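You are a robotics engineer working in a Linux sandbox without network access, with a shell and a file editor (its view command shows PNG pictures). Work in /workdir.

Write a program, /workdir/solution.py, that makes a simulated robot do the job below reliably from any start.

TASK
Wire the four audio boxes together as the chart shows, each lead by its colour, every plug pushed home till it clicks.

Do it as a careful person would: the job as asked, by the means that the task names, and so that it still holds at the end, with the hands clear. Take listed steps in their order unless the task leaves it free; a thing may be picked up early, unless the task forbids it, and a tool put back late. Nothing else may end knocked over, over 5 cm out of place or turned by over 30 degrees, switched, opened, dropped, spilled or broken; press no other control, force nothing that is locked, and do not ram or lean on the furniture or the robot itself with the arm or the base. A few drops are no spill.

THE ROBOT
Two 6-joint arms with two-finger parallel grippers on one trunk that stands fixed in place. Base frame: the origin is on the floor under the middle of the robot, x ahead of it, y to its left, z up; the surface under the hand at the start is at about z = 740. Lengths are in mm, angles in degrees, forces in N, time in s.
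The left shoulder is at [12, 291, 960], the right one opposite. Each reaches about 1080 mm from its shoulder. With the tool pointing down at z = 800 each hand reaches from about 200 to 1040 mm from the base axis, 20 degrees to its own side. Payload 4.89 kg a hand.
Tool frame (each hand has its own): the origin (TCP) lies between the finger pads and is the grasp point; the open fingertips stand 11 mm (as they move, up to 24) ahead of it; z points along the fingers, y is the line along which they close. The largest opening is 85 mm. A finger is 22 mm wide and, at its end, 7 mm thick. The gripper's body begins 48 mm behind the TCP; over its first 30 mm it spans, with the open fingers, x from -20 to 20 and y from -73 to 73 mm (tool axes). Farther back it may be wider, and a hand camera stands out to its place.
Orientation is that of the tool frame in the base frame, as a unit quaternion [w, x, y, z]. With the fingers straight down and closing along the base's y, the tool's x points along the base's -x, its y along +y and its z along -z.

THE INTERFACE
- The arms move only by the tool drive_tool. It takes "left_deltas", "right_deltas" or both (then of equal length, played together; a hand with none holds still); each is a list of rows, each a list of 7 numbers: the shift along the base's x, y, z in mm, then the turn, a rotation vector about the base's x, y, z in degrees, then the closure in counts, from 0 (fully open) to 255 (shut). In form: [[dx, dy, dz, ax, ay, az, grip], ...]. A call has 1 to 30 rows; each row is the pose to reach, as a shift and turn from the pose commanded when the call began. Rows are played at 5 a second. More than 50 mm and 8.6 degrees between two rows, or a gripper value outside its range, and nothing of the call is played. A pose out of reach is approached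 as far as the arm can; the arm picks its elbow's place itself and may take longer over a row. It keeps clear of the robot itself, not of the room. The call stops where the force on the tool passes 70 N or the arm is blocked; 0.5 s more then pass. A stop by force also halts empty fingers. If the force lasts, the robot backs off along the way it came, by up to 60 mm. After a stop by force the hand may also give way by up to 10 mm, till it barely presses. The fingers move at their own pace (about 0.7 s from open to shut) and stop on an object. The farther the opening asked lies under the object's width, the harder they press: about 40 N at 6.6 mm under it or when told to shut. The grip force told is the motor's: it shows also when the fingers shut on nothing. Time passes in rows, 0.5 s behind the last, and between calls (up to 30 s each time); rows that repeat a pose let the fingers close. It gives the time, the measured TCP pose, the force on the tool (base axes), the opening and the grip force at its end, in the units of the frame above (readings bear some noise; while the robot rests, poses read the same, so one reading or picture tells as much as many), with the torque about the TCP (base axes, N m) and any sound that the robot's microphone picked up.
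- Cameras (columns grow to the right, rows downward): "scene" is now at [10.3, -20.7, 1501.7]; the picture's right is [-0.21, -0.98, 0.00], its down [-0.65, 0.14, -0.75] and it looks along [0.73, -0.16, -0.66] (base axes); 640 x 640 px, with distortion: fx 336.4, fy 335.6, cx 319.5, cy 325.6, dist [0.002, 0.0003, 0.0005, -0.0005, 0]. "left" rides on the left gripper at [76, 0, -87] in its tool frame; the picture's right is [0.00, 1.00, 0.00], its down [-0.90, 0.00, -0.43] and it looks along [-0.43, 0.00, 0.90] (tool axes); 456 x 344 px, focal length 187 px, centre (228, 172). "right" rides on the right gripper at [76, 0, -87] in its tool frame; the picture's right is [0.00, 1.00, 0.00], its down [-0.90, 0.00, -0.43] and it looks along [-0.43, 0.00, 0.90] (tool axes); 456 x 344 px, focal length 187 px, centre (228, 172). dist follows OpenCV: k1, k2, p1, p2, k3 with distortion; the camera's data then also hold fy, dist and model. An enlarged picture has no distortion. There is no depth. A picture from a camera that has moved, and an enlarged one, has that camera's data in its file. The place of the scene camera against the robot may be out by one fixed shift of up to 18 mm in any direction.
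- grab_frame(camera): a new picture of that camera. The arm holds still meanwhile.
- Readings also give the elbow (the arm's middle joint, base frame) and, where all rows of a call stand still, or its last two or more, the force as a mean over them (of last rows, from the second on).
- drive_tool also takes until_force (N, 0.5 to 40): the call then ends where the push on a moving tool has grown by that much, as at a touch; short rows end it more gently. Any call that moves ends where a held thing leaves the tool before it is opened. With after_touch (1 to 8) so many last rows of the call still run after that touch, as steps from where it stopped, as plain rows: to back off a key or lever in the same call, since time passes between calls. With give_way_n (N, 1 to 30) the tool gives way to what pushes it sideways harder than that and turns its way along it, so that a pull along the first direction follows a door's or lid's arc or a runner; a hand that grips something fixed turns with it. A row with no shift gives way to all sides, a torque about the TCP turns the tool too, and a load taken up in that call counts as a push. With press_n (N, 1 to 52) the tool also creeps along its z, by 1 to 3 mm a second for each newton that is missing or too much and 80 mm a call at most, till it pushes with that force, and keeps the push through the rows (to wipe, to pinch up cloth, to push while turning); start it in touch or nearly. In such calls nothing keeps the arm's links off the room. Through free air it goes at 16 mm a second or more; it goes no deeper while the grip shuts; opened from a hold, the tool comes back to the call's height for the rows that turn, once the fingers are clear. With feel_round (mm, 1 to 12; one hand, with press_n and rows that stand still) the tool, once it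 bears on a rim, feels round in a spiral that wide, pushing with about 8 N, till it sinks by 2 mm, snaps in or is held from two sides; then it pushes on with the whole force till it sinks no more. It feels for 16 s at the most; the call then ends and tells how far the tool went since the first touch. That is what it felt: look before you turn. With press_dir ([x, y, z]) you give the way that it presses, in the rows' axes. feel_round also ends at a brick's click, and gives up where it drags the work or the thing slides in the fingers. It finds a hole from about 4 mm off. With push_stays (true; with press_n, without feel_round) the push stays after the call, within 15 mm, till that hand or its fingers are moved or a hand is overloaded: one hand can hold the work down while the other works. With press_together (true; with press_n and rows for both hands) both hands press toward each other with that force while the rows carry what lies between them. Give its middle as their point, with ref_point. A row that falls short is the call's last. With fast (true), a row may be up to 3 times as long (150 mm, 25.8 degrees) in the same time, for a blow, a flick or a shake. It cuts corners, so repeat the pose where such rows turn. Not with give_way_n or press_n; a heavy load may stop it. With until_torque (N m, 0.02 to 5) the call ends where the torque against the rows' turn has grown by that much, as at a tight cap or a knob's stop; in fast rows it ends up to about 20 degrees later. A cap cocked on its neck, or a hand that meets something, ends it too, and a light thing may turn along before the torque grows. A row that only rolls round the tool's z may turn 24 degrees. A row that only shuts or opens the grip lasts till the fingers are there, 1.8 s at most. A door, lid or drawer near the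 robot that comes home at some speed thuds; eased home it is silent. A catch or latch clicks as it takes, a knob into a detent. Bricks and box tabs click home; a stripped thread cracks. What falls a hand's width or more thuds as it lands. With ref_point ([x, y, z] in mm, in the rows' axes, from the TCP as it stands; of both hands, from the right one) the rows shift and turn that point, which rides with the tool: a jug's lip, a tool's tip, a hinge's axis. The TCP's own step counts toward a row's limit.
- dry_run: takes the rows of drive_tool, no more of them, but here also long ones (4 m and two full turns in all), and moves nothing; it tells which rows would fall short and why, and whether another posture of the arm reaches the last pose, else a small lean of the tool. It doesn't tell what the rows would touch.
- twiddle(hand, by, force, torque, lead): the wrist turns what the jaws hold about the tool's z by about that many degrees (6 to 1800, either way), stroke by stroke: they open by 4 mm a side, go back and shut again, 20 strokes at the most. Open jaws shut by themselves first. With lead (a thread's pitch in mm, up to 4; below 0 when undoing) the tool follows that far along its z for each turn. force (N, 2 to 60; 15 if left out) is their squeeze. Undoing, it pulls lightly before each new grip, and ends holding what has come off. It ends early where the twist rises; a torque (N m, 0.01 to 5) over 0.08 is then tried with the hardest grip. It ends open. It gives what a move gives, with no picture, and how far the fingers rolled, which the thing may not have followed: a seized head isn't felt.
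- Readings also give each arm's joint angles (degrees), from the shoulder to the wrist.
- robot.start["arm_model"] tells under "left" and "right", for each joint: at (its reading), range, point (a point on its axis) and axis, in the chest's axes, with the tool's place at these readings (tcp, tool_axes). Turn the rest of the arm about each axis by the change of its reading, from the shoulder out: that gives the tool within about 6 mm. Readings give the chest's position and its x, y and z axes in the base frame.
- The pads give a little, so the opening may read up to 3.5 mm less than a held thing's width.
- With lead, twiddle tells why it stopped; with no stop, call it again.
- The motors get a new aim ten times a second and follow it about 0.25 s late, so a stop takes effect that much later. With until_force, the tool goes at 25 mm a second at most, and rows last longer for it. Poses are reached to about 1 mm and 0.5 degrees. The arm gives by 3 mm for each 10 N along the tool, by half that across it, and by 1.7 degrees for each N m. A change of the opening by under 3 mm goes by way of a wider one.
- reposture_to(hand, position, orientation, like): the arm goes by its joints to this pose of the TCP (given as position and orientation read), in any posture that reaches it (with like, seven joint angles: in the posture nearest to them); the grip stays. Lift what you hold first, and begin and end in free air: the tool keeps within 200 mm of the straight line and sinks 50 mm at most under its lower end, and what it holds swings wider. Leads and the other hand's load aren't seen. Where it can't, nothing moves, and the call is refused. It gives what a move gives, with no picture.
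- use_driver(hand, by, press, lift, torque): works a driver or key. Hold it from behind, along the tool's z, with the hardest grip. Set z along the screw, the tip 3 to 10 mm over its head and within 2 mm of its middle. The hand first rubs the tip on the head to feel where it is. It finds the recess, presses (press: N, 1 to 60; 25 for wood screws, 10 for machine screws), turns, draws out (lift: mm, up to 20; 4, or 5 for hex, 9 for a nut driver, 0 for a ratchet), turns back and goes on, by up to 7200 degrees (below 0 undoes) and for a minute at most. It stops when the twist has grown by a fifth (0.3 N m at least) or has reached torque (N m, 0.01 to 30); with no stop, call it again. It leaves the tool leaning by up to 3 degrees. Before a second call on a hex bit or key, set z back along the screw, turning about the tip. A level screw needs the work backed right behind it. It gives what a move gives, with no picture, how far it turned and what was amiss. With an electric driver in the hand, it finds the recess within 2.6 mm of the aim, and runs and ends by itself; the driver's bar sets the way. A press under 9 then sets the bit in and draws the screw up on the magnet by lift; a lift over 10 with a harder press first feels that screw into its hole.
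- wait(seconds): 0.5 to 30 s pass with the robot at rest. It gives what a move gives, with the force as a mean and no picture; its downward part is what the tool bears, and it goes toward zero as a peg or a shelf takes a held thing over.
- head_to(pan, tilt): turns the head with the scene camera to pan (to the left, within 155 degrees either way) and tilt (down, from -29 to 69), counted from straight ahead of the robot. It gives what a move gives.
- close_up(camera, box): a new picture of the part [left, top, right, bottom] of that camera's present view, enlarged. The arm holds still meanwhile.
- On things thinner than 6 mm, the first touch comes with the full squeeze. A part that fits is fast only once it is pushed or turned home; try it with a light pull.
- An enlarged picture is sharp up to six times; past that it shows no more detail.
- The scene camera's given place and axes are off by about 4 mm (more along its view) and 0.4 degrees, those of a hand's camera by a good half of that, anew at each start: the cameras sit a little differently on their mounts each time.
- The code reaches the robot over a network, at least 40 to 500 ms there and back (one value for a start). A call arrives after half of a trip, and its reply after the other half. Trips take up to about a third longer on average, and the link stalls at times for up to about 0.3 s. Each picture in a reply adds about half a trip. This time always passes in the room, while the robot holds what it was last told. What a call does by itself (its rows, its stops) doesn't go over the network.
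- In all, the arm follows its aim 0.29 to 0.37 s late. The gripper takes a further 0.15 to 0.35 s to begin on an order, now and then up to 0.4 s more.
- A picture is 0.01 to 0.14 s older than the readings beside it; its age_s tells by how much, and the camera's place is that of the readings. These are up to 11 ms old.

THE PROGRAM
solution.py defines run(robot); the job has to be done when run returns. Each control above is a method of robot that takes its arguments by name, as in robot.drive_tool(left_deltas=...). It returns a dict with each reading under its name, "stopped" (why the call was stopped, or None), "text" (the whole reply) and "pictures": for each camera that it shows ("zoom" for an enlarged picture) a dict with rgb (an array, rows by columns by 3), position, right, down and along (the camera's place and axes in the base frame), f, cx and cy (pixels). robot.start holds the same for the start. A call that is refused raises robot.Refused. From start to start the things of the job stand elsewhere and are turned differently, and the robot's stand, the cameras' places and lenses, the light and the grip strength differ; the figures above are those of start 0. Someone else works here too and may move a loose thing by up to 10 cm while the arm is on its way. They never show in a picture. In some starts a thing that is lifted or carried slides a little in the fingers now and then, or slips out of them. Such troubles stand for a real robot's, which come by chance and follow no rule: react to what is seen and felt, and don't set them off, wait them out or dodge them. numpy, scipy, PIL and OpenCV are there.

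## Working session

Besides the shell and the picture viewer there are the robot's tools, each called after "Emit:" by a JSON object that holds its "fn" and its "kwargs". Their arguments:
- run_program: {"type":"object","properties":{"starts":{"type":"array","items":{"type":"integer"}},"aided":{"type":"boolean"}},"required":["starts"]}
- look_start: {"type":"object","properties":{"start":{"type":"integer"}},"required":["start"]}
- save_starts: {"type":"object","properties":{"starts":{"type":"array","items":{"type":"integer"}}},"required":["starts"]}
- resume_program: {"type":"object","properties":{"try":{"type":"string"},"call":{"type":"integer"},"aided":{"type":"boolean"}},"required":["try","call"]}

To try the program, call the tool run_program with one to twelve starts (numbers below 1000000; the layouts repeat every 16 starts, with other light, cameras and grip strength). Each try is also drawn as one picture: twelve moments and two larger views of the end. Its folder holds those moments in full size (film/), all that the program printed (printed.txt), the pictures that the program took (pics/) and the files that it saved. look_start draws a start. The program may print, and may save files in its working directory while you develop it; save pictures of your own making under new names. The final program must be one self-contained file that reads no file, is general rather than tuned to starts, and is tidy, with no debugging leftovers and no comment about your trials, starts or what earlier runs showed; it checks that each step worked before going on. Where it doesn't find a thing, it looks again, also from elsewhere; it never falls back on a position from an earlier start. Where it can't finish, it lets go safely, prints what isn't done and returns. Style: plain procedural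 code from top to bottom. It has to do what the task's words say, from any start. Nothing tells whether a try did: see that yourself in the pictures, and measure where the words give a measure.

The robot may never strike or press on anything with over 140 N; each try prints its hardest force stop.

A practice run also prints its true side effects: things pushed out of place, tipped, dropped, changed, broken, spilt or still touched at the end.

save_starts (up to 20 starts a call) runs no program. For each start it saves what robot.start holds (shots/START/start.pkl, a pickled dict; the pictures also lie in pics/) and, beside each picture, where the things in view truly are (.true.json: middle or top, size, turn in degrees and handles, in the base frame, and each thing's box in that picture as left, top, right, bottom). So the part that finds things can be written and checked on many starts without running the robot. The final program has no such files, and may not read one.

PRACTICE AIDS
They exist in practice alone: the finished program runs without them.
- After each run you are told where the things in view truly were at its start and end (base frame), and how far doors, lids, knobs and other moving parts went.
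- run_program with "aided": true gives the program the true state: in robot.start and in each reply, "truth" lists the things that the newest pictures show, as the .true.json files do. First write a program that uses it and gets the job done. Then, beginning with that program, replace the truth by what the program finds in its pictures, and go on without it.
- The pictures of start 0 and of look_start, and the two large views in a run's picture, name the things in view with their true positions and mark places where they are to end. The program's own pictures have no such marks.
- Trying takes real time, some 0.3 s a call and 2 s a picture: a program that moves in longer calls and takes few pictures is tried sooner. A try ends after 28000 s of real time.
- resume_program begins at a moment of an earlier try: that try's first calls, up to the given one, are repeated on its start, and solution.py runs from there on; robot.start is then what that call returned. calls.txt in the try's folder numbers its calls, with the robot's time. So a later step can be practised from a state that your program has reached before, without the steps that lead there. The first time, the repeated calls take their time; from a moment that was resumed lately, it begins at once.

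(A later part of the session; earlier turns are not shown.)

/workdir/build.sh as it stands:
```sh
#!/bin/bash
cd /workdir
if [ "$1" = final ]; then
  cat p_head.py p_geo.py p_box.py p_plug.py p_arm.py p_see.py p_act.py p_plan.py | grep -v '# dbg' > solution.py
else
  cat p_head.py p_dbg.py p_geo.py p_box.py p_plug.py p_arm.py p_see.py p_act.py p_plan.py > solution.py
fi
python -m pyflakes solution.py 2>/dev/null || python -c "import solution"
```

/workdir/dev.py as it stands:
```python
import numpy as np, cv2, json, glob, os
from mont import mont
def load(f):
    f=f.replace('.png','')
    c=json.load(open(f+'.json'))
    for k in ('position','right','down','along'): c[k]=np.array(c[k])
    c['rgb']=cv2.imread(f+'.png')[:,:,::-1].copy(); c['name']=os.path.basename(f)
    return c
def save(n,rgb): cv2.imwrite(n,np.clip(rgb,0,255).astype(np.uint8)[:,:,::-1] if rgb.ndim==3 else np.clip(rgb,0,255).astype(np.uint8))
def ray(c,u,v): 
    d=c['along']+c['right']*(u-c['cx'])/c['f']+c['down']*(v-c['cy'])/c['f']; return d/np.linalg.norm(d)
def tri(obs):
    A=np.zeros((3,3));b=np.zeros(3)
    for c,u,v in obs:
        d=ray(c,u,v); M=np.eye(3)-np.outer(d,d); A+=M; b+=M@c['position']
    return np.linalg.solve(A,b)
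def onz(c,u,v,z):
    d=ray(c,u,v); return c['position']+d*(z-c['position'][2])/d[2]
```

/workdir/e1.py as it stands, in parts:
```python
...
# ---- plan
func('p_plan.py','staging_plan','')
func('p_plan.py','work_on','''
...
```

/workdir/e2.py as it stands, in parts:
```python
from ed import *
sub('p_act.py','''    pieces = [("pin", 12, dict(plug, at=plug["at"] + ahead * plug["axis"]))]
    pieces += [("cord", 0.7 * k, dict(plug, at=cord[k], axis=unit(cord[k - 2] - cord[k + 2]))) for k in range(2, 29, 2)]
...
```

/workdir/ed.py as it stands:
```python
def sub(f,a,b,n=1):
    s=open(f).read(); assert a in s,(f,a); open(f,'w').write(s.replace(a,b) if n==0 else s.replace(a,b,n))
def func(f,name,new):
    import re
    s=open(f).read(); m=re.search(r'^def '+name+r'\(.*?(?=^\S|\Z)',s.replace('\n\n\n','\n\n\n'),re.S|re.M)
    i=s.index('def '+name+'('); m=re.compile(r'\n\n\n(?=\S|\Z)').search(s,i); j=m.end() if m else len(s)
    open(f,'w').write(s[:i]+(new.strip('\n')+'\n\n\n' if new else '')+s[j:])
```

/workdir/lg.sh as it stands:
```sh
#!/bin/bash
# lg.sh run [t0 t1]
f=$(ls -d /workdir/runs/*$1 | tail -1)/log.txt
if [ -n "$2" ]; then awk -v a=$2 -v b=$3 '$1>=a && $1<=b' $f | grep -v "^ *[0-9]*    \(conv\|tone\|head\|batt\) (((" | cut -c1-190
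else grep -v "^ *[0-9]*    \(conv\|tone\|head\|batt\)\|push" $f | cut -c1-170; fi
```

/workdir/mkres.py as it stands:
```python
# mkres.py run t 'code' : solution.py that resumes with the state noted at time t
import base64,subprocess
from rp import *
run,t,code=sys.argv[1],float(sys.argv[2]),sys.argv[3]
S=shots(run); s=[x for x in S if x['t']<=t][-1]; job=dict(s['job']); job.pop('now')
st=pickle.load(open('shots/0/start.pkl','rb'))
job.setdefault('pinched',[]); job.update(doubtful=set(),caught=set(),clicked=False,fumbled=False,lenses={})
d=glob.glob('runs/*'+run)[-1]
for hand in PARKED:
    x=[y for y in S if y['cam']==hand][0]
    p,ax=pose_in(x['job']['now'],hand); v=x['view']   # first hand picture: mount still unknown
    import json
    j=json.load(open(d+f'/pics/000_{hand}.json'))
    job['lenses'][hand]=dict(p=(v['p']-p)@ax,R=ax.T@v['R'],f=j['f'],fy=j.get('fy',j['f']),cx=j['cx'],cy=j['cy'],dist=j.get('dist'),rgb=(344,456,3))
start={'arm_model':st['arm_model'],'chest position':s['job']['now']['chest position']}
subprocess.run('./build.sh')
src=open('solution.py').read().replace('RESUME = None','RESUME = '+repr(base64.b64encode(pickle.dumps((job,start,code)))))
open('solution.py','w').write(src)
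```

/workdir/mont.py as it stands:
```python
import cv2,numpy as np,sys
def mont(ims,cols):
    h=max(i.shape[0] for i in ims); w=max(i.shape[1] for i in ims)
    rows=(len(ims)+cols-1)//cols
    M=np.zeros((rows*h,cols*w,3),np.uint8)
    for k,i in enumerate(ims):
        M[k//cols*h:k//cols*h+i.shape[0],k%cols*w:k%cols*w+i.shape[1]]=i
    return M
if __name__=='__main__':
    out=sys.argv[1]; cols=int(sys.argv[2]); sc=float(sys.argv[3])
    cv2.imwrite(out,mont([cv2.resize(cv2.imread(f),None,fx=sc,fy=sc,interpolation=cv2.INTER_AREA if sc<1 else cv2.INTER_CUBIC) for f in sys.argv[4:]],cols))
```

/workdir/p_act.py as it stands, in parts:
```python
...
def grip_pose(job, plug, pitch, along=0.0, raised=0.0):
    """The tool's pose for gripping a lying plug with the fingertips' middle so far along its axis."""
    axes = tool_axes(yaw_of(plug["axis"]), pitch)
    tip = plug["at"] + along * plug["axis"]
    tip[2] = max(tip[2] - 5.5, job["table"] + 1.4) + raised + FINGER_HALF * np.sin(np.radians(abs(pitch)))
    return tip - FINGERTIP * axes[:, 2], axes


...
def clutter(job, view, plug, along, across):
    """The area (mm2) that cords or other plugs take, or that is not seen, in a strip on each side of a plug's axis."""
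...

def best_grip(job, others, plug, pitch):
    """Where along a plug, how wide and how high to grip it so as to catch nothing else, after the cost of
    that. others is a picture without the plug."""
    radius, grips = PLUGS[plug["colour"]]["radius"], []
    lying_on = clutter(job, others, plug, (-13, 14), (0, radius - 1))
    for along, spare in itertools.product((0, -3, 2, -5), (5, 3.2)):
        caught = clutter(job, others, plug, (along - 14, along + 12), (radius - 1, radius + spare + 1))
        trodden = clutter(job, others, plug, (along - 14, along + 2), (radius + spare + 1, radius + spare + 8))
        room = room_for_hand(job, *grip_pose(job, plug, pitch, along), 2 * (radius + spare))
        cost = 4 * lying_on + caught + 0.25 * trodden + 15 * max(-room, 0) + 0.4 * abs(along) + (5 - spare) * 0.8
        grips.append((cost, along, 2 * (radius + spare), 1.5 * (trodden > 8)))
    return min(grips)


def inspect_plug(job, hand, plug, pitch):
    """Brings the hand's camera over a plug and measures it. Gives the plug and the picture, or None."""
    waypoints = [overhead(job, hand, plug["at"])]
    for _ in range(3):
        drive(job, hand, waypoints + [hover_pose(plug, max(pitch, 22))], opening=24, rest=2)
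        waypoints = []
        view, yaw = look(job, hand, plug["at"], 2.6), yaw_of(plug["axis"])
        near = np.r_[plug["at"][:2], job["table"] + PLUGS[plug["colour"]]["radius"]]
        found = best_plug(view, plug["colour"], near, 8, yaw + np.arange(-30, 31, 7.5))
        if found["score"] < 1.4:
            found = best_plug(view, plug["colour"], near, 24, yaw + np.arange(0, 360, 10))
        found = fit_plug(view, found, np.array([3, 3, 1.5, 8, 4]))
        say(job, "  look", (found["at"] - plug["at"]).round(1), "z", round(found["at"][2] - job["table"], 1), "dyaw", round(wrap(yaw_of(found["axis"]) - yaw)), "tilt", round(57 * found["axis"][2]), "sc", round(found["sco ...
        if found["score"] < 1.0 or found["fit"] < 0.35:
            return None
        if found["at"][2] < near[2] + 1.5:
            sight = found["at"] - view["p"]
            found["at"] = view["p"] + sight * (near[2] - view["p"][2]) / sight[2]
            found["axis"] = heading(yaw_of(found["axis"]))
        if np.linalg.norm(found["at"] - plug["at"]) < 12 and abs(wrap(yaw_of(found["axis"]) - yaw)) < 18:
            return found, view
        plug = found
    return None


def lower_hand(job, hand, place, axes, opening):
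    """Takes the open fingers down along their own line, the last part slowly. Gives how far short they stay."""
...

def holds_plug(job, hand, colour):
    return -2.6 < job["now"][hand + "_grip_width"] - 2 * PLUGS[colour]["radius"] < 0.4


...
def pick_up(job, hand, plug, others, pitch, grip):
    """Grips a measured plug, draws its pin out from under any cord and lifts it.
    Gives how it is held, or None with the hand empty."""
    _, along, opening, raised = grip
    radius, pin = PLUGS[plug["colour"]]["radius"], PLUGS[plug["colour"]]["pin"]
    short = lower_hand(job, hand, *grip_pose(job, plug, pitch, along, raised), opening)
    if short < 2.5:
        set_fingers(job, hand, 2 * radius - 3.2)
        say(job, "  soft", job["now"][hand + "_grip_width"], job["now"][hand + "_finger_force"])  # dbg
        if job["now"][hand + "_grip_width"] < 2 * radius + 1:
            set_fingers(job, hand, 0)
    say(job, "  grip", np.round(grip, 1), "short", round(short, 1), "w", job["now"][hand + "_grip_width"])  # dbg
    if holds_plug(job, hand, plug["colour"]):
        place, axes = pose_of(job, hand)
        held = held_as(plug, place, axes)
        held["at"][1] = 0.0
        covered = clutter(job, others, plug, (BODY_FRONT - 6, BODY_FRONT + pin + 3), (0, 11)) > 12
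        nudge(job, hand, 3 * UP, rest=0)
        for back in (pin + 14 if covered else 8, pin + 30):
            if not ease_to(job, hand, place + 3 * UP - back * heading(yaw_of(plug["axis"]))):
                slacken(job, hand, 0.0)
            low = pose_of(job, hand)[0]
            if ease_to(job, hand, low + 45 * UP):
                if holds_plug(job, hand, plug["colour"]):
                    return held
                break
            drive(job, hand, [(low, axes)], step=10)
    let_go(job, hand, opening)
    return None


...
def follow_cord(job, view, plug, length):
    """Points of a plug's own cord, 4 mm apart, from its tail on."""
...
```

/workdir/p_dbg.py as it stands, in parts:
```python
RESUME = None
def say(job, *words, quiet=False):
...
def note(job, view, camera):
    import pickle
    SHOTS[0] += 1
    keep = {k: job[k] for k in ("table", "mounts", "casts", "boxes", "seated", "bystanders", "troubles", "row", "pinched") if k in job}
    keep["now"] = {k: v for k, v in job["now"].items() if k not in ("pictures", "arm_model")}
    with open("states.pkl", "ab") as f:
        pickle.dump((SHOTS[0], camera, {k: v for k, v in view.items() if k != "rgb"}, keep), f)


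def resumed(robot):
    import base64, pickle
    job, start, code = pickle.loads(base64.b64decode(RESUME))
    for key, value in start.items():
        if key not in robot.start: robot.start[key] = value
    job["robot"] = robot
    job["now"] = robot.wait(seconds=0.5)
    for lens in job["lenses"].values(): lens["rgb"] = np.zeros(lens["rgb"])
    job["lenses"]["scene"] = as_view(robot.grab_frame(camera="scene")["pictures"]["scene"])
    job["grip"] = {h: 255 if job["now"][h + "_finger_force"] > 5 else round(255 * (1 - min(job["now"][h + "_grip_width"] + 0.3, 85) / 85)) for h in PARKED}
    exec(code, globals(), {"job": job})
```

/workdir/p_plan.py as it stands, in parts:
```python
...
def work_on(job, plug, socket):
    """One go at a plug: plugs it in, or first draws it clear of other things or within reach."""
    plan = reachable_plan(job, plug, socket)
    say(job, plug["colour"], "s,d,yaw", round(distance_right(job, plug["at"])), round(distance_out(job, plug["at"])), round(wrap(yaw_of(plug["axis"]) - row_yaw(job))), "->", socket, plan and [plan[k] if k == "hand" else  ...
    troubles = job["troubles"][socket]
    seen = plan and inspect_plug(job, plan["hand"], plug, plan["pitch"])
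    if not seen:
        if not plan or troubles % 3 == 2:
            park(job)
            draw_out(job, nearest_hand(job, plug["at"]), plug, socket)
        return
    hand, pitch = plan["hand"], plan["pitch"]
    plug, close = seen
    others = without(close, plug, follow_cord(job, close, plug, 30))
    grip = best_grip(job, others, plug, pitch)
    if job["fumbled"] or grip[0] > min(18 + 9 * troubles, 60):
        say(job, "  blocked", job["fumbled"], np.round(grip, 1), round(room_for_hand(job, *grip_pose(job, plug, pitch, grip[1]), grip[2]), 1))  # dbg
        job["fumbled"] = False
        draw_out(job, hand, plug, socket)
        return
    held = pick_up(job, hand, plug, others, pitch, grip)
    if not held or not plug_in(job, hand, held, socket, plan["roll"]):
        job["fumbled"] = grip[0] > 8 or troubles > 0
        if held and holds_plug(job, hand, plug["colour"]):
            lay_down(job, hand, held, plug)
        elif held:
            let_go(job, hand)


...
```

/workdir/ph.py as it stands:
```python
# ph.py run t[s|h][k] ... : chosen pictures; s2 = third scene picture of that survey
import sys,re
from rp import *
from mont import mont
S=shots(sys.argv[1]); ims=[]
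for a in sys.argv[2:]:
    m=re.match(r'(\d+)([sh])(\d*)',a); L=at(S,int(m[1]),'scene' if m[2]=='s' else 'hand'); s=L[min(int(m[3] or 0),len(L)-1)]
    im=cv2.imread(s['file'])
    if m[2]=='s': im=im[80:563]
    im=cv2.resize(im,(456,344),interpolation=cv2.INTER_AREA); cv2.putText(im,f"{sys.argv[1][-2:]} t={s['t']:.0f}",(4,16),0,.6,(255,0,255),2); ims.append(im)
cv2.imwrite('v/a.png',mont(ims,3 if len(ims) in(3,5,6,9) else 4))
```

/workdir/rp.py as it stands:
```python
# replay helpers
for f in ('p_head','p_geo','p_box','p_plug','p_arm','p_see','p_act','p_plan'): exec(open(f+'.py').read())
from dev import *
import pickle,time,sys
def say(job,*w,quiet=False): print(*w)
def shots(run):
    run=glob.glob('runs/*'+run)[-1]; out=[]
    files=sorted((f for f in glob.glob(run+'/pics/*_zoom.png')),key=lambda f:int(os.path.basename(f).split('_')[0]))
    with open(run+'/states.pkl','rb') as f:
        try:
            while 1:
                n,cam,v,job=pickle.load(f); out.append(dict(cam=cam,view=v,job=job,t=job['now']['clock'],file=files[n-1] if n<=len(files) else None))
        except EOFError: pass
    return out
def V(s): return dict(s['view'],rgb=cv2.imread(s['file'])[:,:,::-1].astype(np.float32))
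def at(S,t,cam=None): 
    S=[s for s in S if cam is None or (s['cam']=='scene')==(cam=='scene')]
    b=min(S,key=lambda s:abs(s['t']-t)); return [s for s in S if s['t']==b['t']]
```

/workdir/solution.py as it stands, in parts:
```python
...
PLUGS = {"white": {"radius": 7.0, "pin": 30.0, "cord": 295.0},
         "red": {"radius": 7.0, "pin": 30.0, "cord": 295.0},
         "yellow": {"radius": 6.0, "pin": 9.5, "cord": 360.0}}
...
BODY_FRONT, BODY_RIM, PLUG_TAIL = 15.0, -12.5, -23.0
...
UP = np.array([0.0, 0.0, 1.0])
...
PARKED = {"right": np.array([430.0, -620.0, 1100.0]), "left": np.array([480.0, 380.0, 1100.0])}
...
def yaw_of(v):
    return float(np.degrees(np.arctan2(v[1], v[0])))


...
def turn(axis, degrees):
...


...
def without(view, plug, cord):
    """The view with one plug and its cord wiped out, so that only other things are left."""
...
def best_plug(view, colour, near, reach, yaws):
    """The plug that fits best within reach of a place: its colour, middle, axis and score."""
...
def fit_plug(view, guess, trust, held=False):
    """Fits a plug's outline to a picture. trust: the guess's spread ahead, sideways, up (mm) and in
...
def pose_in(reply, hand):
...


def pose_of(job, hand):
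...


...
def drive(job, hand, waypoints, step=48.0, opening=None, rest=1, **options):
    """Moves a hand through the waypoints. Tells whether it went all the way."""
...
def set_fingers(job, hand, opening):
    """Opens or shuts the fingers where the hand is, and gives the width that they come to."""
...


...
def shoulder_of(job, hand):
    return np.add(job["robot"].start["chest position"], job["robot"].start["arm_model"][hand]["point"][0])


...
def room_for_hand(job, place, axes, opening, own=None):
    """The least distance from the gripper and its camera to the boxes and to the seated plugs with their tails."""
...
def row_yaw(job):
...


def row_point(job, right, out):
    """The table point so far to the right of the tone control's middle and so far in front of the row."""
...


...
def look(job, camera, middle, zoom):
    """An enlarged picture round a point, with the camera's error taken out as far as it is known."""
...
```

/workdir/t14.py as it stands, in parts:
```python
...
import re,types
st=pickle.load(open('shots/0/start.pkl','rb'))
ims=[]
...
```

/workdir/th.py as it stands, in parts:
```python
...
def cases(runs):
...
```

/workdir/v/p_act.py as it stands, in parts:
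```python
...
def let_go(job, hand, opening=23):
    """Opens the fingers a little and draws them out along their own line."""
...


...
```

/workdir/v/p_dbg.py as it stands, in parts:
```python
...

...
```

```bash
cd /workdir && ./lg.sh 020_start91 673 816 | grep -v "survey\|push" | cut -c1-140; echo; ./lg.sh 020_start90 650 700 | grep -v "survey\|push"| cut -c1-140; echo; ./lg.sh 020_start95 895 960 | grep -v "survey\|push"| cut -c1-140; grep -h "felt\|home False\|pull \[\|doubtful" runs/020_*/log.txt | grep -v "headphone amp', 0" | cut -c1-150 | head -30; python ph.py 020_start91 636s2 673s2 690h 721s2 769s2 816s2
```

```text
 673    tone (([ 0., -0.,  0.]), ([0.3, 1. , 0.2, 0.2, 0.6]))
 673    head (([-0.,  0., -0.]), ([0.4, 0.2, 0.6]))
 673    conv (([ 0.1, -0. ,  0. ]), ([0.4, 1. ]))
 673    batt (([-0., -0.,  0.]), ([1. , 0.6]))
 673 yellow s,d,yaw 129 32 -15 -> ('battery', 0) ['right', 29, 0, 542, -2]
 682   look [-2.1  2.7  0.3] z 6.3 dyaw 3 tilt 2 sc 1.83 fit 1.0
 689   soft 11.2 5.3
 691   grip [ 1.4  0.  18.4  0. ] short -1.1 w 11.2
 699    stop: row 3 (right hand): the force on the tool changed by as much as was asked; the  {'until_force': 3.5}
 709    pull [2.8, 1.0, -0.3]
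 721    tone (([-0.1,  0. , -0. ]), ([0.3, 1. , 0.3, 0.2, 0.6]))
 721    head (([ 0.,  0., -0.]), ([0.4, 0.2, 0.6]))
 721    conv (([ 0.1,  0.1, -0. ]), ([0.4, 1. ]))
 721    batt (([-0., -0., -0.]), ([1. , 0.6]))
 721 yellow s,d,yaw 123 34 -9 -> ('battery', 0) ['right', 29, 0, 538, 2]
 730   look [ 1.1 -0.2 -0.5] z 5.5 dyaw -1 tilt 3 sc 1.78 fit 1.0
 730   blocked True [ 0.  0. 22.  0.] 3.4
 748   draw relief 24 74 26 to 98 62 short 0.6 w 3.3
 754    stop: row 5 (right hand): the force on the tool changed by as much as was asked; the  {'until_force': 2.5}
 755    pull [1.9, 0.1, -0.9]
 769    tone (([ 0.1, -0. ,  0. ]), ([0.3, 1. , 0.3, 0.2, 0.6]))
 769    head (([ 0.,  0., -0.]), ([0.4, 0.3, 0.6]))
 769    conv (([-0.1, -0. ,  0. ]), ([0.4, 1. ]))
 769    batt (([ 0.,  0., -0.]), ([1. , 0.6]))
 769 yellow s,d,yaw 99 58 -9 -> ('battery', 0) ['right', 35, 0, 549, 4]
 777   look [-2.5  2.2  0.2] z 6.2 dyaw 3 tilt 2 sc 1.86 fit 1.0
 784   soft 11.8 7.5
 787   grip [ 0.  0. 22.  0.] short 0.0 w 11.8
 794    stop: row 4 (right hand): the force on the tool changed by as much as was asked; the  {'until_force': 3.5}
 816    tone (([-0.,  0., -0.]), ([0.4, 1. , 0.4, 0.3, 0.6]))
 816    head (([-0., -0., -0.]), ([0.5, 0.3, 0.6]))
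 816    conv (([-0.1, -0. ,  0. ]), ([0.3, 1. ]))
 816    batt (([-0., -0., -0.]), ([1. , 0.6]))
 816 yellow s,d,yaw 101 60 -9 -> ('battery', 0) ['right', 29, 0, 552, 4]

 652    tone (([ 0. , -0.1,  0.3]), ([0.4, 1. , 0.5, 0.2, 0.6]))
 652    head (([ 0., -0., -0.]), ([0.1, 0.2, 0.6]))
 652    conv (([-0. ,  0.1, -0. ]), ([0.3, 1. ]))
 652    batt (([ 0., -0., -0.]), ([1. , 0.2]))
 652 yellow s,d,yaw 216 109 -45 -> ('battery', 0) ['right', 22, 0, 536, 7]
 660   look [-2.6 -2.8  1.7] z 7.7 dyaw -11 tilt 4 sc 1.2 fit 0.34
 665    tone (([-0., -0., -0.]), ([0.4, 1. , 0.4, 0.2, 0.5]))
 665    head (([-0.,  0., -0.]), ([0.1, 0.2, 0.6]))
 665    conv (([0.1, 0.1, 0. ]), ([0.3, 1. ]))
 665    batt (([-0.,  0.,  0.]), ([1. , 0.2]))
 665 yellow s,d,yaw 216 109 -45 -> ('battery', 0) ['right', 22, 0, 536, 7]
 673   look [-2.5 -4.3  0.3] z 6.3 dyaw -11 tilt 1 sc 1.18 fit 0.26
 678    tone (([-0.1,  0.1,  0. ]), ([0.4, 1. , 0.5, 0.2, 0.6]))
 678    head (([ 0. ,  0. , -0.1]), ([0.1, 0.2, 0.6]))
 678    conv (([-0.1, -0.1, -0. ]), ([0.3, 1. ]))
 678    batt (([-0.,  0.,  0.]), ([1. , 0.2]))
 678 yellow s,d,yaw 216 109 -43 -> ('battery', 0) ['right', 22, 0, 532, 7]
 687   look [-0.1  0.1 -0.7] z 5.3 dyaw -1 tilt 4 sc 1.23 fit 0.92
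 694   soft 11.2 6.1
 696   grip [ 0.  0. 22.  0.] short 0.7 w 11.2

 899 red s,d,yaw 68 71 9 -> ('tone control', 3) ['right', 22, 0, 625, 6]
 904   look [-0.4  3.8 -0.1] z 6.9 dyaw 9 tilt 5 sc 1.24 fit 0.34
 909    tone (([-0.,  0.,  0.]), ([0.4, 0.4, 0.3, 1. , 0.6]))
 909    head (([ 0. , -0.1, -0. ]), ([0.2, 0.4, 0.6]))
 909    conv (([-0., -0., -0.]), ([0.4, 0.5]))
 909    batt (([ 0. , -0.1, -0. ]), ([0.6, 0.6]))
 952 red s,d,yaw 68 72 11 -> ('tone control', 3) ['right', 22, 0, 625, 7]
 957   look [-0.9  1.   0.3] z 7.3 dyaw -2 tilt 1 sc 1.33 fit 0.6
 957   blocked False [497.4   2.   20.4   1.5] 6.9
 539    pull [0.9, -1.7, 0.3]
 776    pull [1.7, 0.5, -0.8]
 843   doubtful {('headphone amp', 2)}
 884   doubtful {('headphone amp', 2)}
 949   doubtful {('headphone amp', 2)}
 993   doubtful {('headphone amp', 2)}
 709    pull [2.8, 1.0, -0.3]
 755    pull [1.9, 0.1, -0.9]
1011    pull [0.5, -2.5, 0.2]
```

View /workdir/v/a.png

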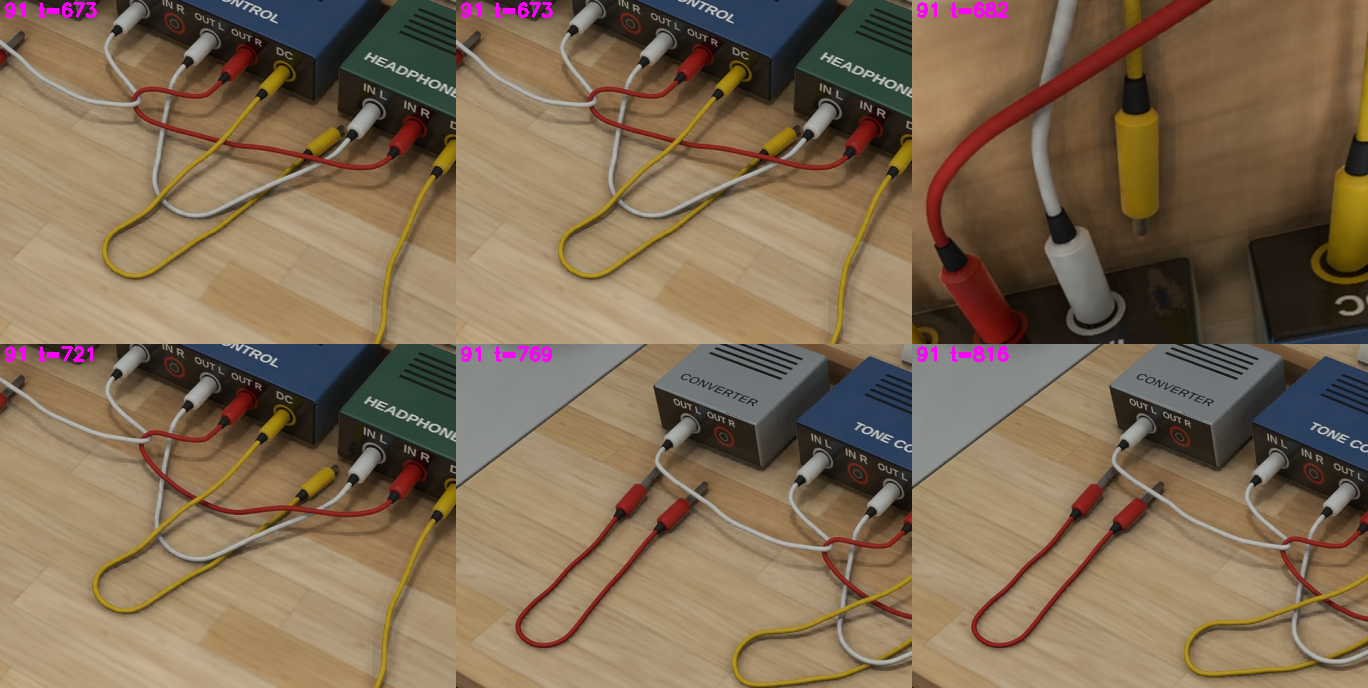

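```bash
cd /workdir && cat > t16.py <<'E'
import re,sys
from rp import *
from mont import mont
ims=[]
for run in sorted(glob.glob('runs/020_*')):
    S=None
    for l in open(run+'/log.txt'):
        m=re.match(r'\s*(\d+)\s+blocked False \[\s*([\d.]+).*\] (-?[\d.]+)',l)
        if m and float(m[3])>0:
            S=S or shots(run[5:]); s=at(S,int(m[1]),'hand')[0]
            im=cv2.imread(s['file']); im=cv2.resize(im[22:322,108:348],(200,250),interpolation=cv2.INTER_AREA)
            cv2.putText(im,f"{run[-2:]}:{m[1]} {float(m[2]):.0f}",(2,14),0,.5,(255,0,255),2); ims.append(im)
print(len(ims)); cv2.imwrite('v/a.png',mont(ims,8))
E
python t16.py
```

```text
33
```

View /workdir/v/a.png

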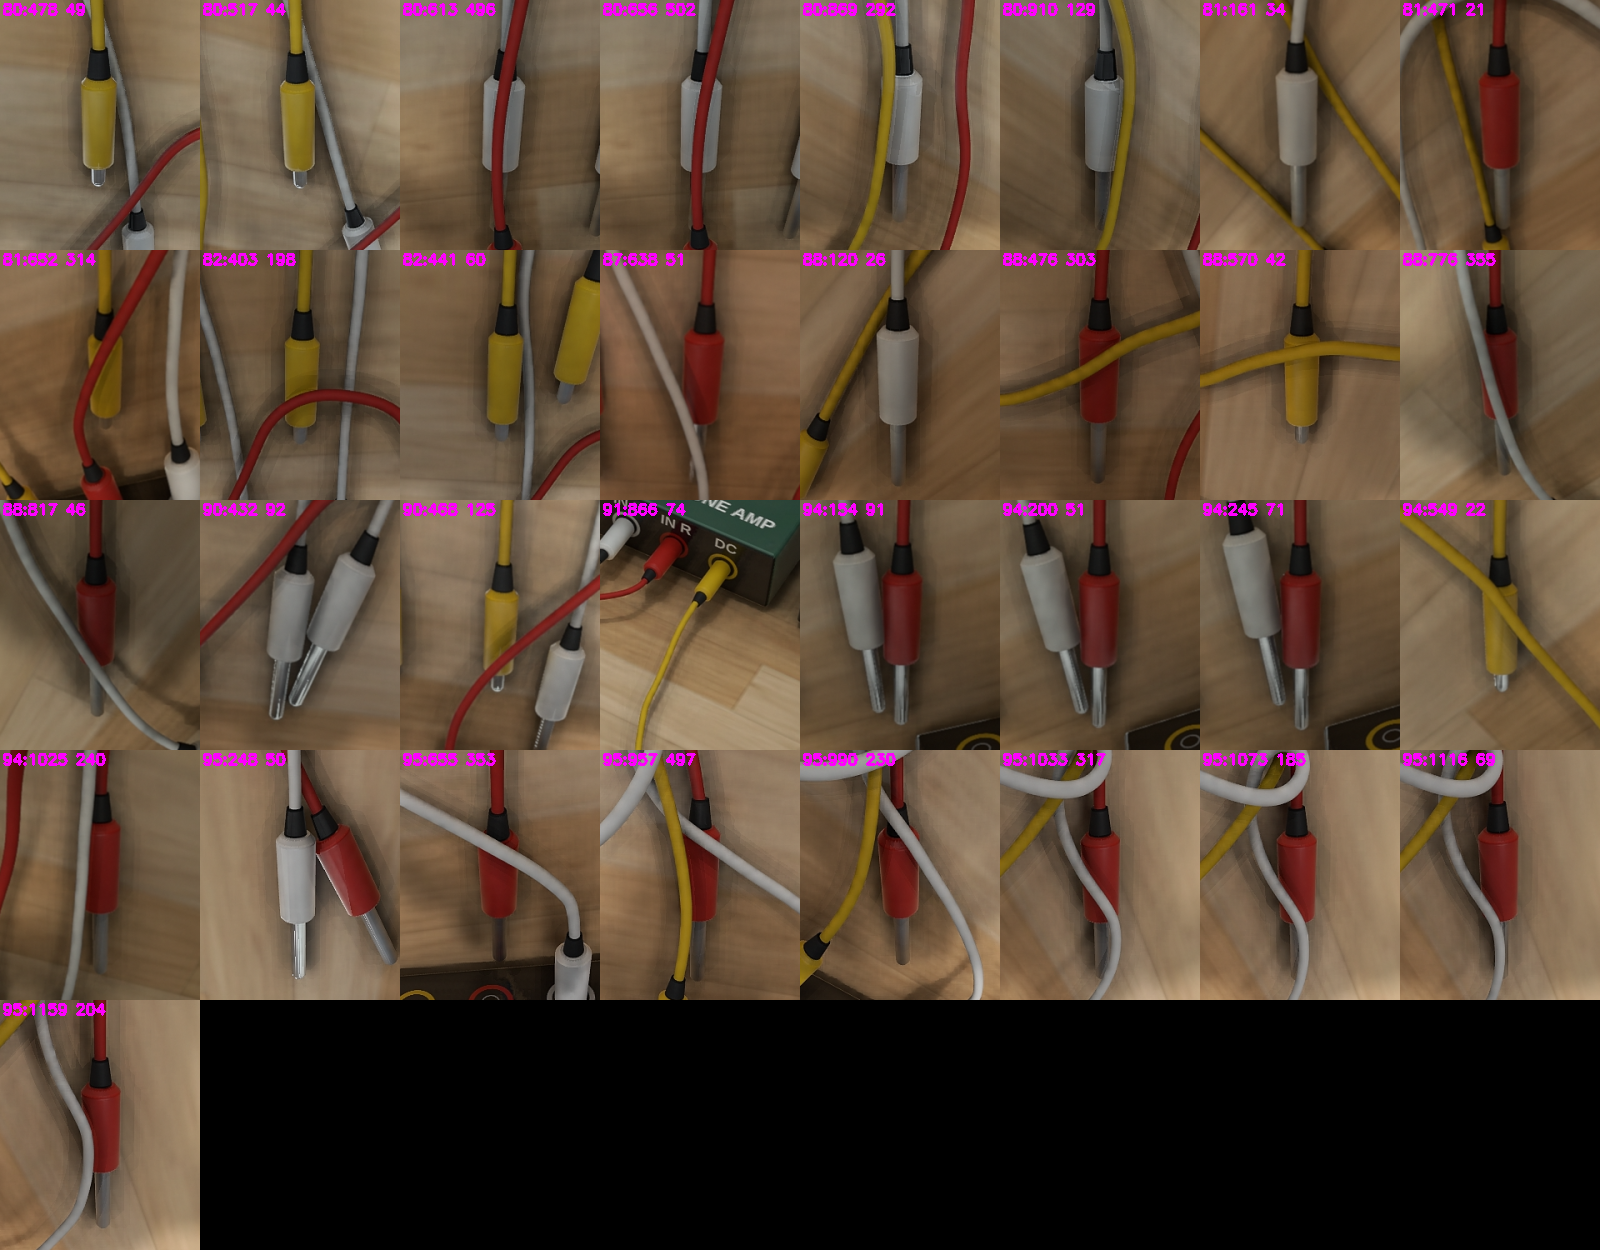

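```bash
cd /workdir && cp solution.py v4_debug.py && mkdir -p v4 && cp p_*.py v4/ && cat ed.py && python - <<'E'
import ed
ed.func('p_act.py','best_grip','''def best_grip(job, others, plug, pitch):
    """Where along a plug, how wide and how high to grip it so as to catch nothing else, with the cost of that.
    others is a picture without the plug."""
    radius, grips = PLUGS[plug["colour"]]["radius"], []
    lying_on = clutter(job, others, plug, (-13, 14), (0, radius - 1))
    for along, spare in itertools.product((0, -3, 2, -5), (5, 3.2)):
        caught = clutter(job, others, plug, (along - 14, along + 12), (radius - 1, radius + spare + 1))
        trodden = clutter(job, others, plug, (along - 14, along + 2), (radius + spare + 1, radius + spare + 8))
        room = room_for_hand(job, *grip_pose(job, plug, pitch, along), 2 * (radius + spare))
        cost = 4 * lying_on + caught + 0.25 * trodden + 15 * max(-room, 0) + 0.4 * abs(along) + (5 - spare) * 0.8
        grips.append({"cost": cost, "along": along, "opening": 2 * (radius + spare), "raised": 1.5 * (trodden > 8)})
    return min(grips, key=lambda grip: grip["cost"])


def sliding_grip(job, others, plug, cord, pitch):
    """A grip for a crowded plug: the fingers go down astride its cord or pin at a clear spot, the entry, and
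    slide from there to its body, pushing other cords ahead of them."""
    opening, tip = 2 * PLUGS[plug["colour"]]["radius"] + 6.4, BODY_FRONT + PLUGS[plug["colour"]]["pin"]
    entries = [(np.r_[cord[k, :2], plug["at"][2]], 10.0 if k > 2 else 12.0) for k in (1, 3, 5, 7)]
    entries += [(plug["at"] + ahead * plug["axis"], 11.0 if ahead < tip + 12 else 4.0) for ahead in (28, 37, 47, 57)]
    grips = []
    for (place, width), along in itertools.product(entries, (0, -4)):
        entry, ahead = dict(plug, at=place), (place - plug["at"]) @ plug["axis"]
        stretch_before = (BODY_FRONT - 1, ahead - 9) if ahead > 0 else (ahead + 9, BODY_RIM + 1)
        room = min(room_for_hand(job, *grip_pose(job, spot, pitch, by), opening) for spot, by in ((entry, 0), (plug, along)))
        cost = 12 + 0.25 * abs(ahead) + 0.4 * abs(along) + 15 * max(-room, 0)
        cost += sum(clutter(job, others, entry, (-13, 12), (0, width / 2 + extra)) for extra in (3, 8))
        cost += 0.5 * clutter(job, others, plug, stretch_before, (0, 4))
        grips.append({"cost": cost, "along": along, "opening": opening, "raised": 0.0, "entry": entry, "width": width})
        grips[-1].update(ahead=ahead, room=room)  # dbg
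    return min(grips, key=lambda grip: grip["cost"])
''')
ed.sub('p_act.py','''    _, along, opening, raised = grip
    radius, pin = PLUGS[plug["colour"]]["radius"], PLUGS[plug["colour"]]["pin"]
    short = lower_hand(job, hand, *grip_pose(job, plug, pitch, along, raised), opening)
    if short < 2.5:
''','''    radius, pin = PLUGS[plug["colour"]]["radius"], PLUGS[plug["colour"]]["pin"]
    arrived = straddle(job, hand, plug, pitch, grip)
    if arrived:
''')
ed.sub('p_act.py','''    say(job, "  grip", np.round(grip, 1), "short", round(short, 1), "w", job["now"][hand + "_grip_width"])  # dbg
''','''    say(job, "  grip", [round(float(grip[k])) for k in ("cost", "along", "opening", "raised", "ahead") if k in grip], arrived, "w", job["now"][hand + "_grip_width"])  # dbg
''')
ed.sub('p_act.py','''    let_go(job, hand, opening)
    return None
''','''    let_go(job, hand, grip["opening"])
    return None
''')
ed.sub('p_act.py','''def holds_plug(''','''def straddle(job, hand, plug, pitch, grip):
    """Brings the open fingers to the two sides of a plug's body. Tells whether they got there."""
    place, axes = grip_pose(job, plug, pitch, grip["along"], grip["raised"])
    if "entry" not in grip:
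        return lower_hand(job, hand, place, axes, grip["opening"]) < 2.5
    if lower_hand(job, hand, *grip_pose(job, grip["entry"], pitch), grip["width"]) > 2.5:
        return False
    job["robot"].close_up(camera=hand, box=[114, 130, 342, 302])  # dbg
    set_fingers(job, hand, grip["opening"])
    drive(job, hand, [(place, axes)], step=3, until_force=5)
    job["robot"].close_up(camera=hand, box=[114, 130, 342, 302])  # dbg
    say(job, "   slid", ((pose_of(job, hand)[0] - place) @ turn(UP, yaw_of(plug["axis"]))).round(1), job["now"][hand + "_force"])  # dbg
    return np.linalg.norm(pose_of(job, hand)[0] - place) < 6


def holds_plug(''')
ed.sub('p_act.py','''look(job, hand, plug["at"], 2.6)''','''look(job, hand, plug["at"], 2.2)''')
ed.sub('p_plan.py','''    others = without(close, plug, follow_cord(job, close, plug, 30))
    grip = best_grip(job, others, plug, pitch)
    if job["fumbled"] or grip[0] > min(18 + 9 * troubles, 60):
        say(job, "  blocked", job["fumbled"], np.round(grip, 1), round(room_for_hand(job, *grip_pose(job, plug, pitch, grip[1]), grip[2]), 1))  # dbg
''','''    cord = follow_cord(job, close, plug, 50)
    others = without(close, plug, cord)
    grip = best_grip(job, others, plug, pitch)
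    if grip["cost"] > 18:
        slide = sliding_grip(job, others, plug, cord, pitch)
        say(job, "  crowded", round(grip["cost"]), "slide", round(slide["cost"]), round(slide["ahead"]), "room", round(slide["room"]))  # dbg
        grip = min(slide, dict(grip, cost=2 * grip["cost"]), key=lambda option: option["cost"])
    if job["fumbled"] or grip["cost"] > min(60 + 12 * troubles, 120):
        say(job, "  blocked", job["fumbled"])  # dbg
''')
ed.sub('p_plan.py','''grip[0] > 8 or''','''grip["cost"] > 8 or''')
E
sed -i 's/S=shots(run); s=/S=shots(run); print([l for l in open(glob.glob("runs\/*"+run)[-1]+"\/calls.txt") if "drive" in l and float(l.split()[1])<=t+0.6][-1]); s=/' mkres.py
cat > t17.py <<'E'
import re,sys
from rp import *
for run in sorted(glob.glob('runs/020_*')):
    S=None; last=None
    for l in open(run+'/log.txt'):
        m=re.match(r'\s*(\d+) (\w+) s,d,yaw (-?\d+) (-?\d+) (-?\d+) -> .*\[.(\w+)., (\d+)',l)
        if m: last=m
        m=re.match(r'\s*(\d+)\s+blocked False \[\s*([\d.]+).*\] (-?[\d.]+)',l)
        if m and float(m[3])>-1:
            S=S or shots(run[5:]); s=[x for x in S if x['cam']!='scene' and x['t']>int(last[1])][0]; job=s['job']; v=V(s)
            c=last[2]; near=row_point(job,int(last[3]),int(last[4]))+PLUGS[c]['radius']*UP; yaw=row_yaw(job)+int(last[5])
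            p=best_plug(v,c,near,8,yaw+np.arange(-30,31,7.5)); sc=p['score']; p=fit_plug(v,p,np.array([3,3,1.5,8,4]))
            cord=follow_cord(job,v,p,50); o=without(v,p,cord); g=sliding_grip(job,o,p,cord,int(last[7]))
            print(run[-2:],last[1],m[1],m[2],'sc',round(sc,2),round(p['fit'],2),'slide',round(g['cost']),round(g['ahead']),round(g['room']))
E
python t17.py
```

```text
def sub(f,a,b,n=1):
    s=open(f).read(); assert a in s,(f,a); open(f,'w').write(s.replace(a,b) if n==0 else s.replace(a,b,n))
def func(f,name,new):
    import re
    s=open(f).read(); m=re.search(r'^def '+name+r'\(.*?(?=^\S|\Z)',s.replace('\n\n\n','\n\n\n'),re.S|re.M)
    i=s.index('def '+name+'('); m=re.compile(r'\n\n\n(?=\S|\Z)').search(s,i); j=m.end() if m else len(s)
    open(f,'w').write(s[:i]+(new.strip('\n')+'\n\n\n' if new else '')+s[j:])
80 470 478 49.1 sc 1.97 0.96 slide 69 28 54
80 508 517 44.1 sc 2.02 1.0 slide 20 28 45
80 603 613 496.2 sc 1.0 0.84 slide 236 -51 9
80 644 656 501.7 sc 1.36 0.8 slide 207 -51 9
80 859 869 291.6 sc 1.44 0.74 slide 152 57 -8
80 901 910 129.3 sc 1.8 0.66 slide 190 -35 32
81 147 161 33.7 sc 2.05 0.98 slide 62 28 74
81 458 471 20.8 sc 2.05 0.88 slide 153 -27 50
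81 642 652 314.4 sc 1.48 0.82 slide 118 -35 2
82 394 403 197.5 sc 1.72 0.96 slide 19 -27 84
82 433 441 60.1 sc 2.05 1.0 slide 21 37 70
87 628 638 51. sc 1.93 0.7 slide 19 -27 27
88 110 120 25.7 sc 2.05 1.0 slide 19 28 29
88 465 476 303.4 sc 1.75 0.86 slide 19 28 4
88 562 570 42.5 sc 1.98 0.96 slide 19 -27 46
88 767 776 355. sc 1.52 0.76 slide 79 28 0
88 808 817 45.6 sc 1.91 0.72 slide 19 -27 29
90 424 432 92.2 sc 1.86 0.82 slide 26 57 29
90 462 468 125.3 sc 1.57 0.74 slide 19 -27 22
91 858 866 74. sc 0.79 0.24 slide 129 28 3
94 141 154 90.9 sc 2.05 0.72 slide 61 -27 23
94 187 200 50.6 sc 2.02 0.86 slide 42 -27 19
94 233 245 71.4 sc 2.01 0.94 slide 68 -27 21
94 538 549 21.8 sc 1.82 0.84 slide 19 28 17
94 1019 1025 239.6 sc 1.88 0.68 slide 187 28 0
95 237 248 49.8 sc 2.05 0.98 slide 19 28 39
95 646 655 353.2 sc 1.68 0.6 slide 46 -34 0
95 952 957 497.4 sc 1.32 0.56 slide 165 -27 8
95 981 990 230.5 sc 1.65 0.78 slide 44 57 -1
95 1024 1033 316.7 sc 1.64 0.78 slide 151 47 12
95 1065 1073 184.7 sc 1.73 0.7 slide 34 28 19
95 1106 1116 69.2 sc 1.91 0.82 slide 22 37 20
95 1149 1159 203.8 sc 1.66 0.86 slide 23 -27 29
```

```bash
cd /workdir && cat > mkres.py <<'E'
# mkres.py 'code' run:t ... : solution.py that resumes with the state noted at the survey at time t
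import base64,subprocess,json
from rp import *
code=sys.argv[1]; cases=[]
st=pickle.load(open('shots/0/start.pkl','rb'))
for a in sys.argv[2:]:
    run,t=a.split(':'); t=float(t); d=glob.glob('runs/*'+run)[-1]
    S=shots(run); s=[x for x in S if x['t']<=t+0.6][-1]; job=dict(s['job']); job.pop('now')
    line=[l for l in open(d+'/calls.txt') if ('drive' in l or 'wait' in l) and float(l.split()[1])<=s['t']+0.06][-1]; print(run,line.strip())
    job.setdefault('pinched',[]); job.update(doubtful=set(),caught=set(),clicked=False,fumbled=False,lenses={})
    for hand in PARKED:
        x=[y for y in S if y['cam']==hand][0]
        p,ax=pose_in(x['job']['now'],hand); v=x['view']
        j=json.load(open(d+f'/pics/000_{hand}.json'))
        job['lenses'][hand]=dict(p=(v['p']-p)@ax,R=ax.T@v['R'],f=j['f'],fy=j.get('fy',j['f']),cx=j['cx'],cy=j['cy'],dist=j.get('dist'),rgb=(344,456,3))
    cases.append((s['t'],job,{'arm_model':st['arm_model'],'chest position':s['job']['now']['chest position']},code))
subprocess.run('./build.sh')
src=open('solution.py').read().replace('RESUME = None','RESUME = '+repr(base64.b64encode(pickle.dumps(cases))))
open('solution.py','w').write(src)
E
python - <<'E'
import ed
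ed.sub('p_dbg.py','job, start, code = pickle.loads(base64.b64decode(RESUME))','_, job, start, code = min(pickle.loads(base64.b64decode(RESUME)), key=lambda c: abs(c[0] - robot.start["clock"]))')
ed.sub('p_dbg.py','''    exec(code, globals(), {"job": job})''','''    exec(code, globals(), {"job": job})
    print("".join(l[:130].rstrip() + "\\n" for l in open("log.txt") if not any(w in l for w in ("push", "    tone", "    head", "    conv", "    batt", "  box", "  in ", "order", "ends"))))''')
E
python mkres.py 'v,p=survey(job); work_on(job,*next_step(job,v,p))' 020_start88:110 020_start94:187 020_start95:237 020_start82:394 020_start88:465 020_start80:508
```

```text
020_start88 79 109.9 s drive_tool
020_start94 98 186.7 s drive_tool
020_start95 137 237.2 s drive_tool
020_start82 218 394.1 s drive_tool
020_start88 264 465.4 s drive_tool
020_start80 272 508.5 s drive_tool
```

Emit:
{"fn": "resume_program", "kwargs": {"try": "020_start88", "call": 79}}

```text
start 88: the program ran to its end; ended at 139 s after 17 calls; force stops 0; side effects: none; picture: runs/021_start88/film.png
truly, at the start (base frame, mm): white signal lead middle [745.0, 28.0, 743.0]; white jack plug middle [834.0, -32.0, 746.0], turned -135.0 degrees; white jack plug middle [803.0, -63.0, 746.0], turned -135.0 degrees; red signal lead middle [800.0, 124.0, 743.0]; red jack plug middle [882.0, 53.0, 746.0], turned -143.0 degrees; red jack plug middle [847.0, 26.0, 746.0], turned -143.0 degrees; white signal lead middle [584.0, -118.0, 744.0]; white jack plug middle [676.0, -175.0, 746.0], turned -134.0 degrees; white jack plug middle [643.0, -206.0, 746.0], turned -137.0 degrees; red signal lead middle [654.0, -37.0, 743.0]; red jack plug middle [749.0, -88.0, 746.0], turned -130.0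 degrees; red jack plug middle [721.0, -122.0, 746.0], turned -130.0 degrees; yellow power lead middle [499.0, -284.0, 742.0]; yellow power plug middle [567.0, -378.0, 746.0], turned -155.0 degrees; yellow power plug middle [527.0, -397.0, 746.0], turned -155.0 degrees; yellow power lead middle [589.0, -159.0, 744.0]
truly, at the end (base frame, mm): white signal lead middle [745.0, 28.0, 743.0]; white jack plug middle [834.0, -32.0, 746.0], turned -135.0 degrees; white jack plug middle [803.0, -63.0, 746.0], turned -135.0 degrees; red signal lead middle [800.0, 124.0, 743.0]; red jack plug middle [882.0, 53.0, 746.0], turned -143.0 degrees; red jack plug middle [847.0, 26.0, 746.0], turned -143.0 degrees; white signal lead middle [700.0, -107.0, 752.0]; white jack plug middle [817.0, -160.0, 766.0], turned -132.0 degrees; white jack plug middle [671.0, -224.0, 747.0], turned -177.0 degrees; red signal lead middle [654.0, -37.0, 743.0]; red jack plug middle [749.0, -88.0, 746.0], turned -130.0 degrees; red jack plug middle [721.0, -122.0, 746.0], turned -130.0 degrees; yellow power lead middle [499.0, -284.0, 742.0]; yellow power plug middle [567.0, -378.0, 746.0], turned -155.0 degrees; yellow power plug middle [527.0, -397.0, 746.0], turned -155.0 degrees; yellow power lead middle [672.0, -144.0, 748.0]
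 111 white s,d,yaw 140 73 -42 -> ('headphone amp', 0) ['right', 22, 0, 590, 7]
 121   look [-1.5  2.5  0.2] z 7.2 dyaw 0 tilt 2 sc 2.05 fit 1.0
 121   crowded 26 slide 19 28 room 30
 126    stop: row 6 (right hand): the force on the tool changed by as much as was asked; the  {'until_force': 5}
 126    touch [0.1 1.7 6.5]
 126   grip [19, 0, 20, 0, 28] False w 11.9
```

Emit:
{"fn": "resume_program", "kwargs": {"try": "020_start94", "call": 98}}

```text
start 94: the program ran to its end; ended at 220 s after 18 calls; force stops 0; side effects: none; picture: runs/022_start94/film.png
truly, at the start (base frame, mm): white signal lead middle [654.0, 5.0, 743.0]; white jack plug middle [733.0, -68.0, 746.0], turned -145.0 degrees; white jack plug middle [697.0, -94.0, 746.0], turned -145.0 degrees; red signal lead middle [756.0, 83.0, 743.0]; red jack plug middle [846.0, 24.0, 746.0], turned -135.0 degrees; red jack plug middle [815.0, -7.0, 746.0], turned -135.0 degrees; white signal lead middle [523.0, -154.0, 743.0]; white jack plug middle [600.0, -229.0, 746.0], turned -146.0 degrees; white jack plug middle [563.0, -254.0, 746.0], turned -146.0 degrees; red signal lead middle [537.0, -76.0, 743.0]; red jack plug middle [626.0, -137.0, 746.0], turned -136.0 degrees; red jack plug middle [595.0, -167.0, 746.0], turned -136.0 degrees; yellow power lead middle [348.0, -334.0, 742.0]; yellow power plug middle [462.0, -357.0, 746.0], turned -112.0 degrees; yellow power plug middle [445.0, -397.0, 746.0], turned -112.0 degrees; yellow power lead middle [406.0, -224.0, 742.0]
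truly, at the end (base frame, mm): white signal lead middle [654.0, 5.0, 743.0]; white jack plug middle [733.0, -68.0, 746.0], turned -145.0 degrees; white jack plug middle [697.0, -94.0, 746.0], turned -145.0 degrees; red signal lead middle [756.0, 83.0, 743.0]; red jack plug middle [846.0, 24.0, 746.0], turned -135.0 degrees; red jack plug middle [815.0, -7.0, 746.0], turned -135.0 degrees; white signal lead middle [523.0, -156.0, 743.0]; white jack plug middle [597.0, -233.0, 746.0], turned -146.0 degrees; white jack plug middle [563.0, -254.0, 746.0], turned -146.0 degrees; red signal lead middle [606.0, -130.0, 749.0]; red jack plug middle [683.0, -216.0, 766.0], turned -137.0 degrees; red jack plug middle [615.0, -231.0, 746.0], turned -159.0 degrees; yellow power lead middle [348.0, -334.0, 742.0]; yellow power plug middle [462.0, -357.0, 746.0], turned -112.0 degrees; yellow power plug middle [445.0, -397.0, 746.0], turned -112.0 degrees; yellow power lead middle [406.0, -224.0, 742.0]
 183 red s,d,yaw 91 48 -22 -> ('headphone amp', 1) ['right', 22, 0, 494, 7]
 197   look [-1.2  0.9 -1.5] z 5.5 dyaw -1 tilt 4 sc 2.04 fit 0.86
 197   crowded 55 slide 29 -27 room 18
 208    stop: row 3 (right hand): the force on the tool changed by as much as was asked; the  {'until_force': 5}
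 208    slid [-22.4  -0.5   0.6] [0.5, -0.5, 0.0]
 208   grip [29, 0, 20, 0, -27] False w 20.5
```

Emit:
{"fn": "resume_program", "kwargs": {"try": "020_start82", "call": 218}}

```text
start 82: the program ran to its end; ended at 462 s after 43 calls; force stops 0; side effects: none; picture: runs/023_start82/film.png
truly, at the start (base frame, mm): white signal lead middle [797.0, 38.0, 743.0]; white jack plug middle [860.0, -49.0, 746.0], turned -156.0 degrees; white jack plug middle [819.0, -67.0, 746.0], turned -156.0 degrees; red signal lead middle [891.0, 147.0, 743.0]; red jack plug middle [945.0, 54.0, 746.0], turned -162.0 degrees; red jack plug middle [903.0, 40.0, 746.0], turned -162.0 degrees; white signal lead middle [617.0, -146.0, 743.0]; white jack plug middle [706.0, -206.0, 746.0], turned -136.0 degrees; white jack plug middle [675.0, -236.0, 746.0], turned -136.0 degrees; red signal lead middle [724.0, -62.0, 743.0]; red jack plug middle [797.0, -142.0, 746.0], turned -150.0 degrees; red jack plug middle [759.0, -164.0, 746.0], turned -150.0 degrees; yellow power lead middle [405.0, -287.0, 742.0]; yellow power plug middle [520.0, -305.0, 746.0], turned -109.0 degrees; yellow power plug middle [506.0, -346.0, 746.0], turned -109.0 degrees; yellow power lead middle [544.0, -82.0, 743.0]
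truly, at the end (base frame, mm): white signal lead middle [855.0, -9.0, 753.0]; white jack plug middle [969.0, -38.0, 766.0], turned -135.0 degrees; white jack plug middle [882.0, -123.0, 766.0], turned -135.0 degrees; red signal lead middle [891.0, 147.0, 743.0]; red jack plug middle [945.0, 54.0, 746.0], turned -162.0 degrees; red jack plug middle [903.0, 40.0, 746.0], turned -162.0 degrees; white signal lead middle [618.0, -145.0, 743.0]; white jack plug middle [706.0, -205.0, 747.0], turned -137.0 degrees; white jack plug middle [675.0, -236.0, 747.0], turned -136.0 degrees; red signal lead middle [734.0, -199.0, 795.0]; red jack plug middle [802.0, -195.0, 766.0], turned -135.0 degrees; red jack plug middle [698.0, -308.0, 766.0], turned -136.0 degrees; yellow power lead middle [542.0, -279.0, 753.0]; yellow power plug middle [664.0, -326.0, 766.0], turned -135.0 degrees; yellow power plug middle [563.0, -401.0, 766.0], turned -137.0 degrees; yellow power lead middle [646.0, -112.0, 748.0]
 391   doubtful {('tone control', 3)}
 391 yellow s,d,yaw 127 159 -3 -> ('tone control', 4) ['right', 22, 0, 593, 7]
 400   look [ 1.8 -0.3  0. ] z 6.0 dyaw -1 tilt 3 sc 1.83 fit 0.94
 400   crowded 203 slide 19 -27 room 84
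 410    slid [ 0.1  0.  -0.6] [0.2, -0.1, 1.2]
 412   soft 11.0 14.8
 414   grip [19, 0, 18, 0, -27] True w 11.0
 427   held [-0.1  0.3 -0.1] [1. 1. 1.] 1.0 1
 434   home True [-1.   0.6  0.7] 9
 442    stop: row 7 (right hand): the force on the tool changed by as much as was asked; the  {'until_force': 2.5}
 443    pull [-2.1, 0.0, -1.0]
 448    stop: row 4 (right hand): the force on the tool changed by as much as was asked; the  {'until_force': 2.5}
```

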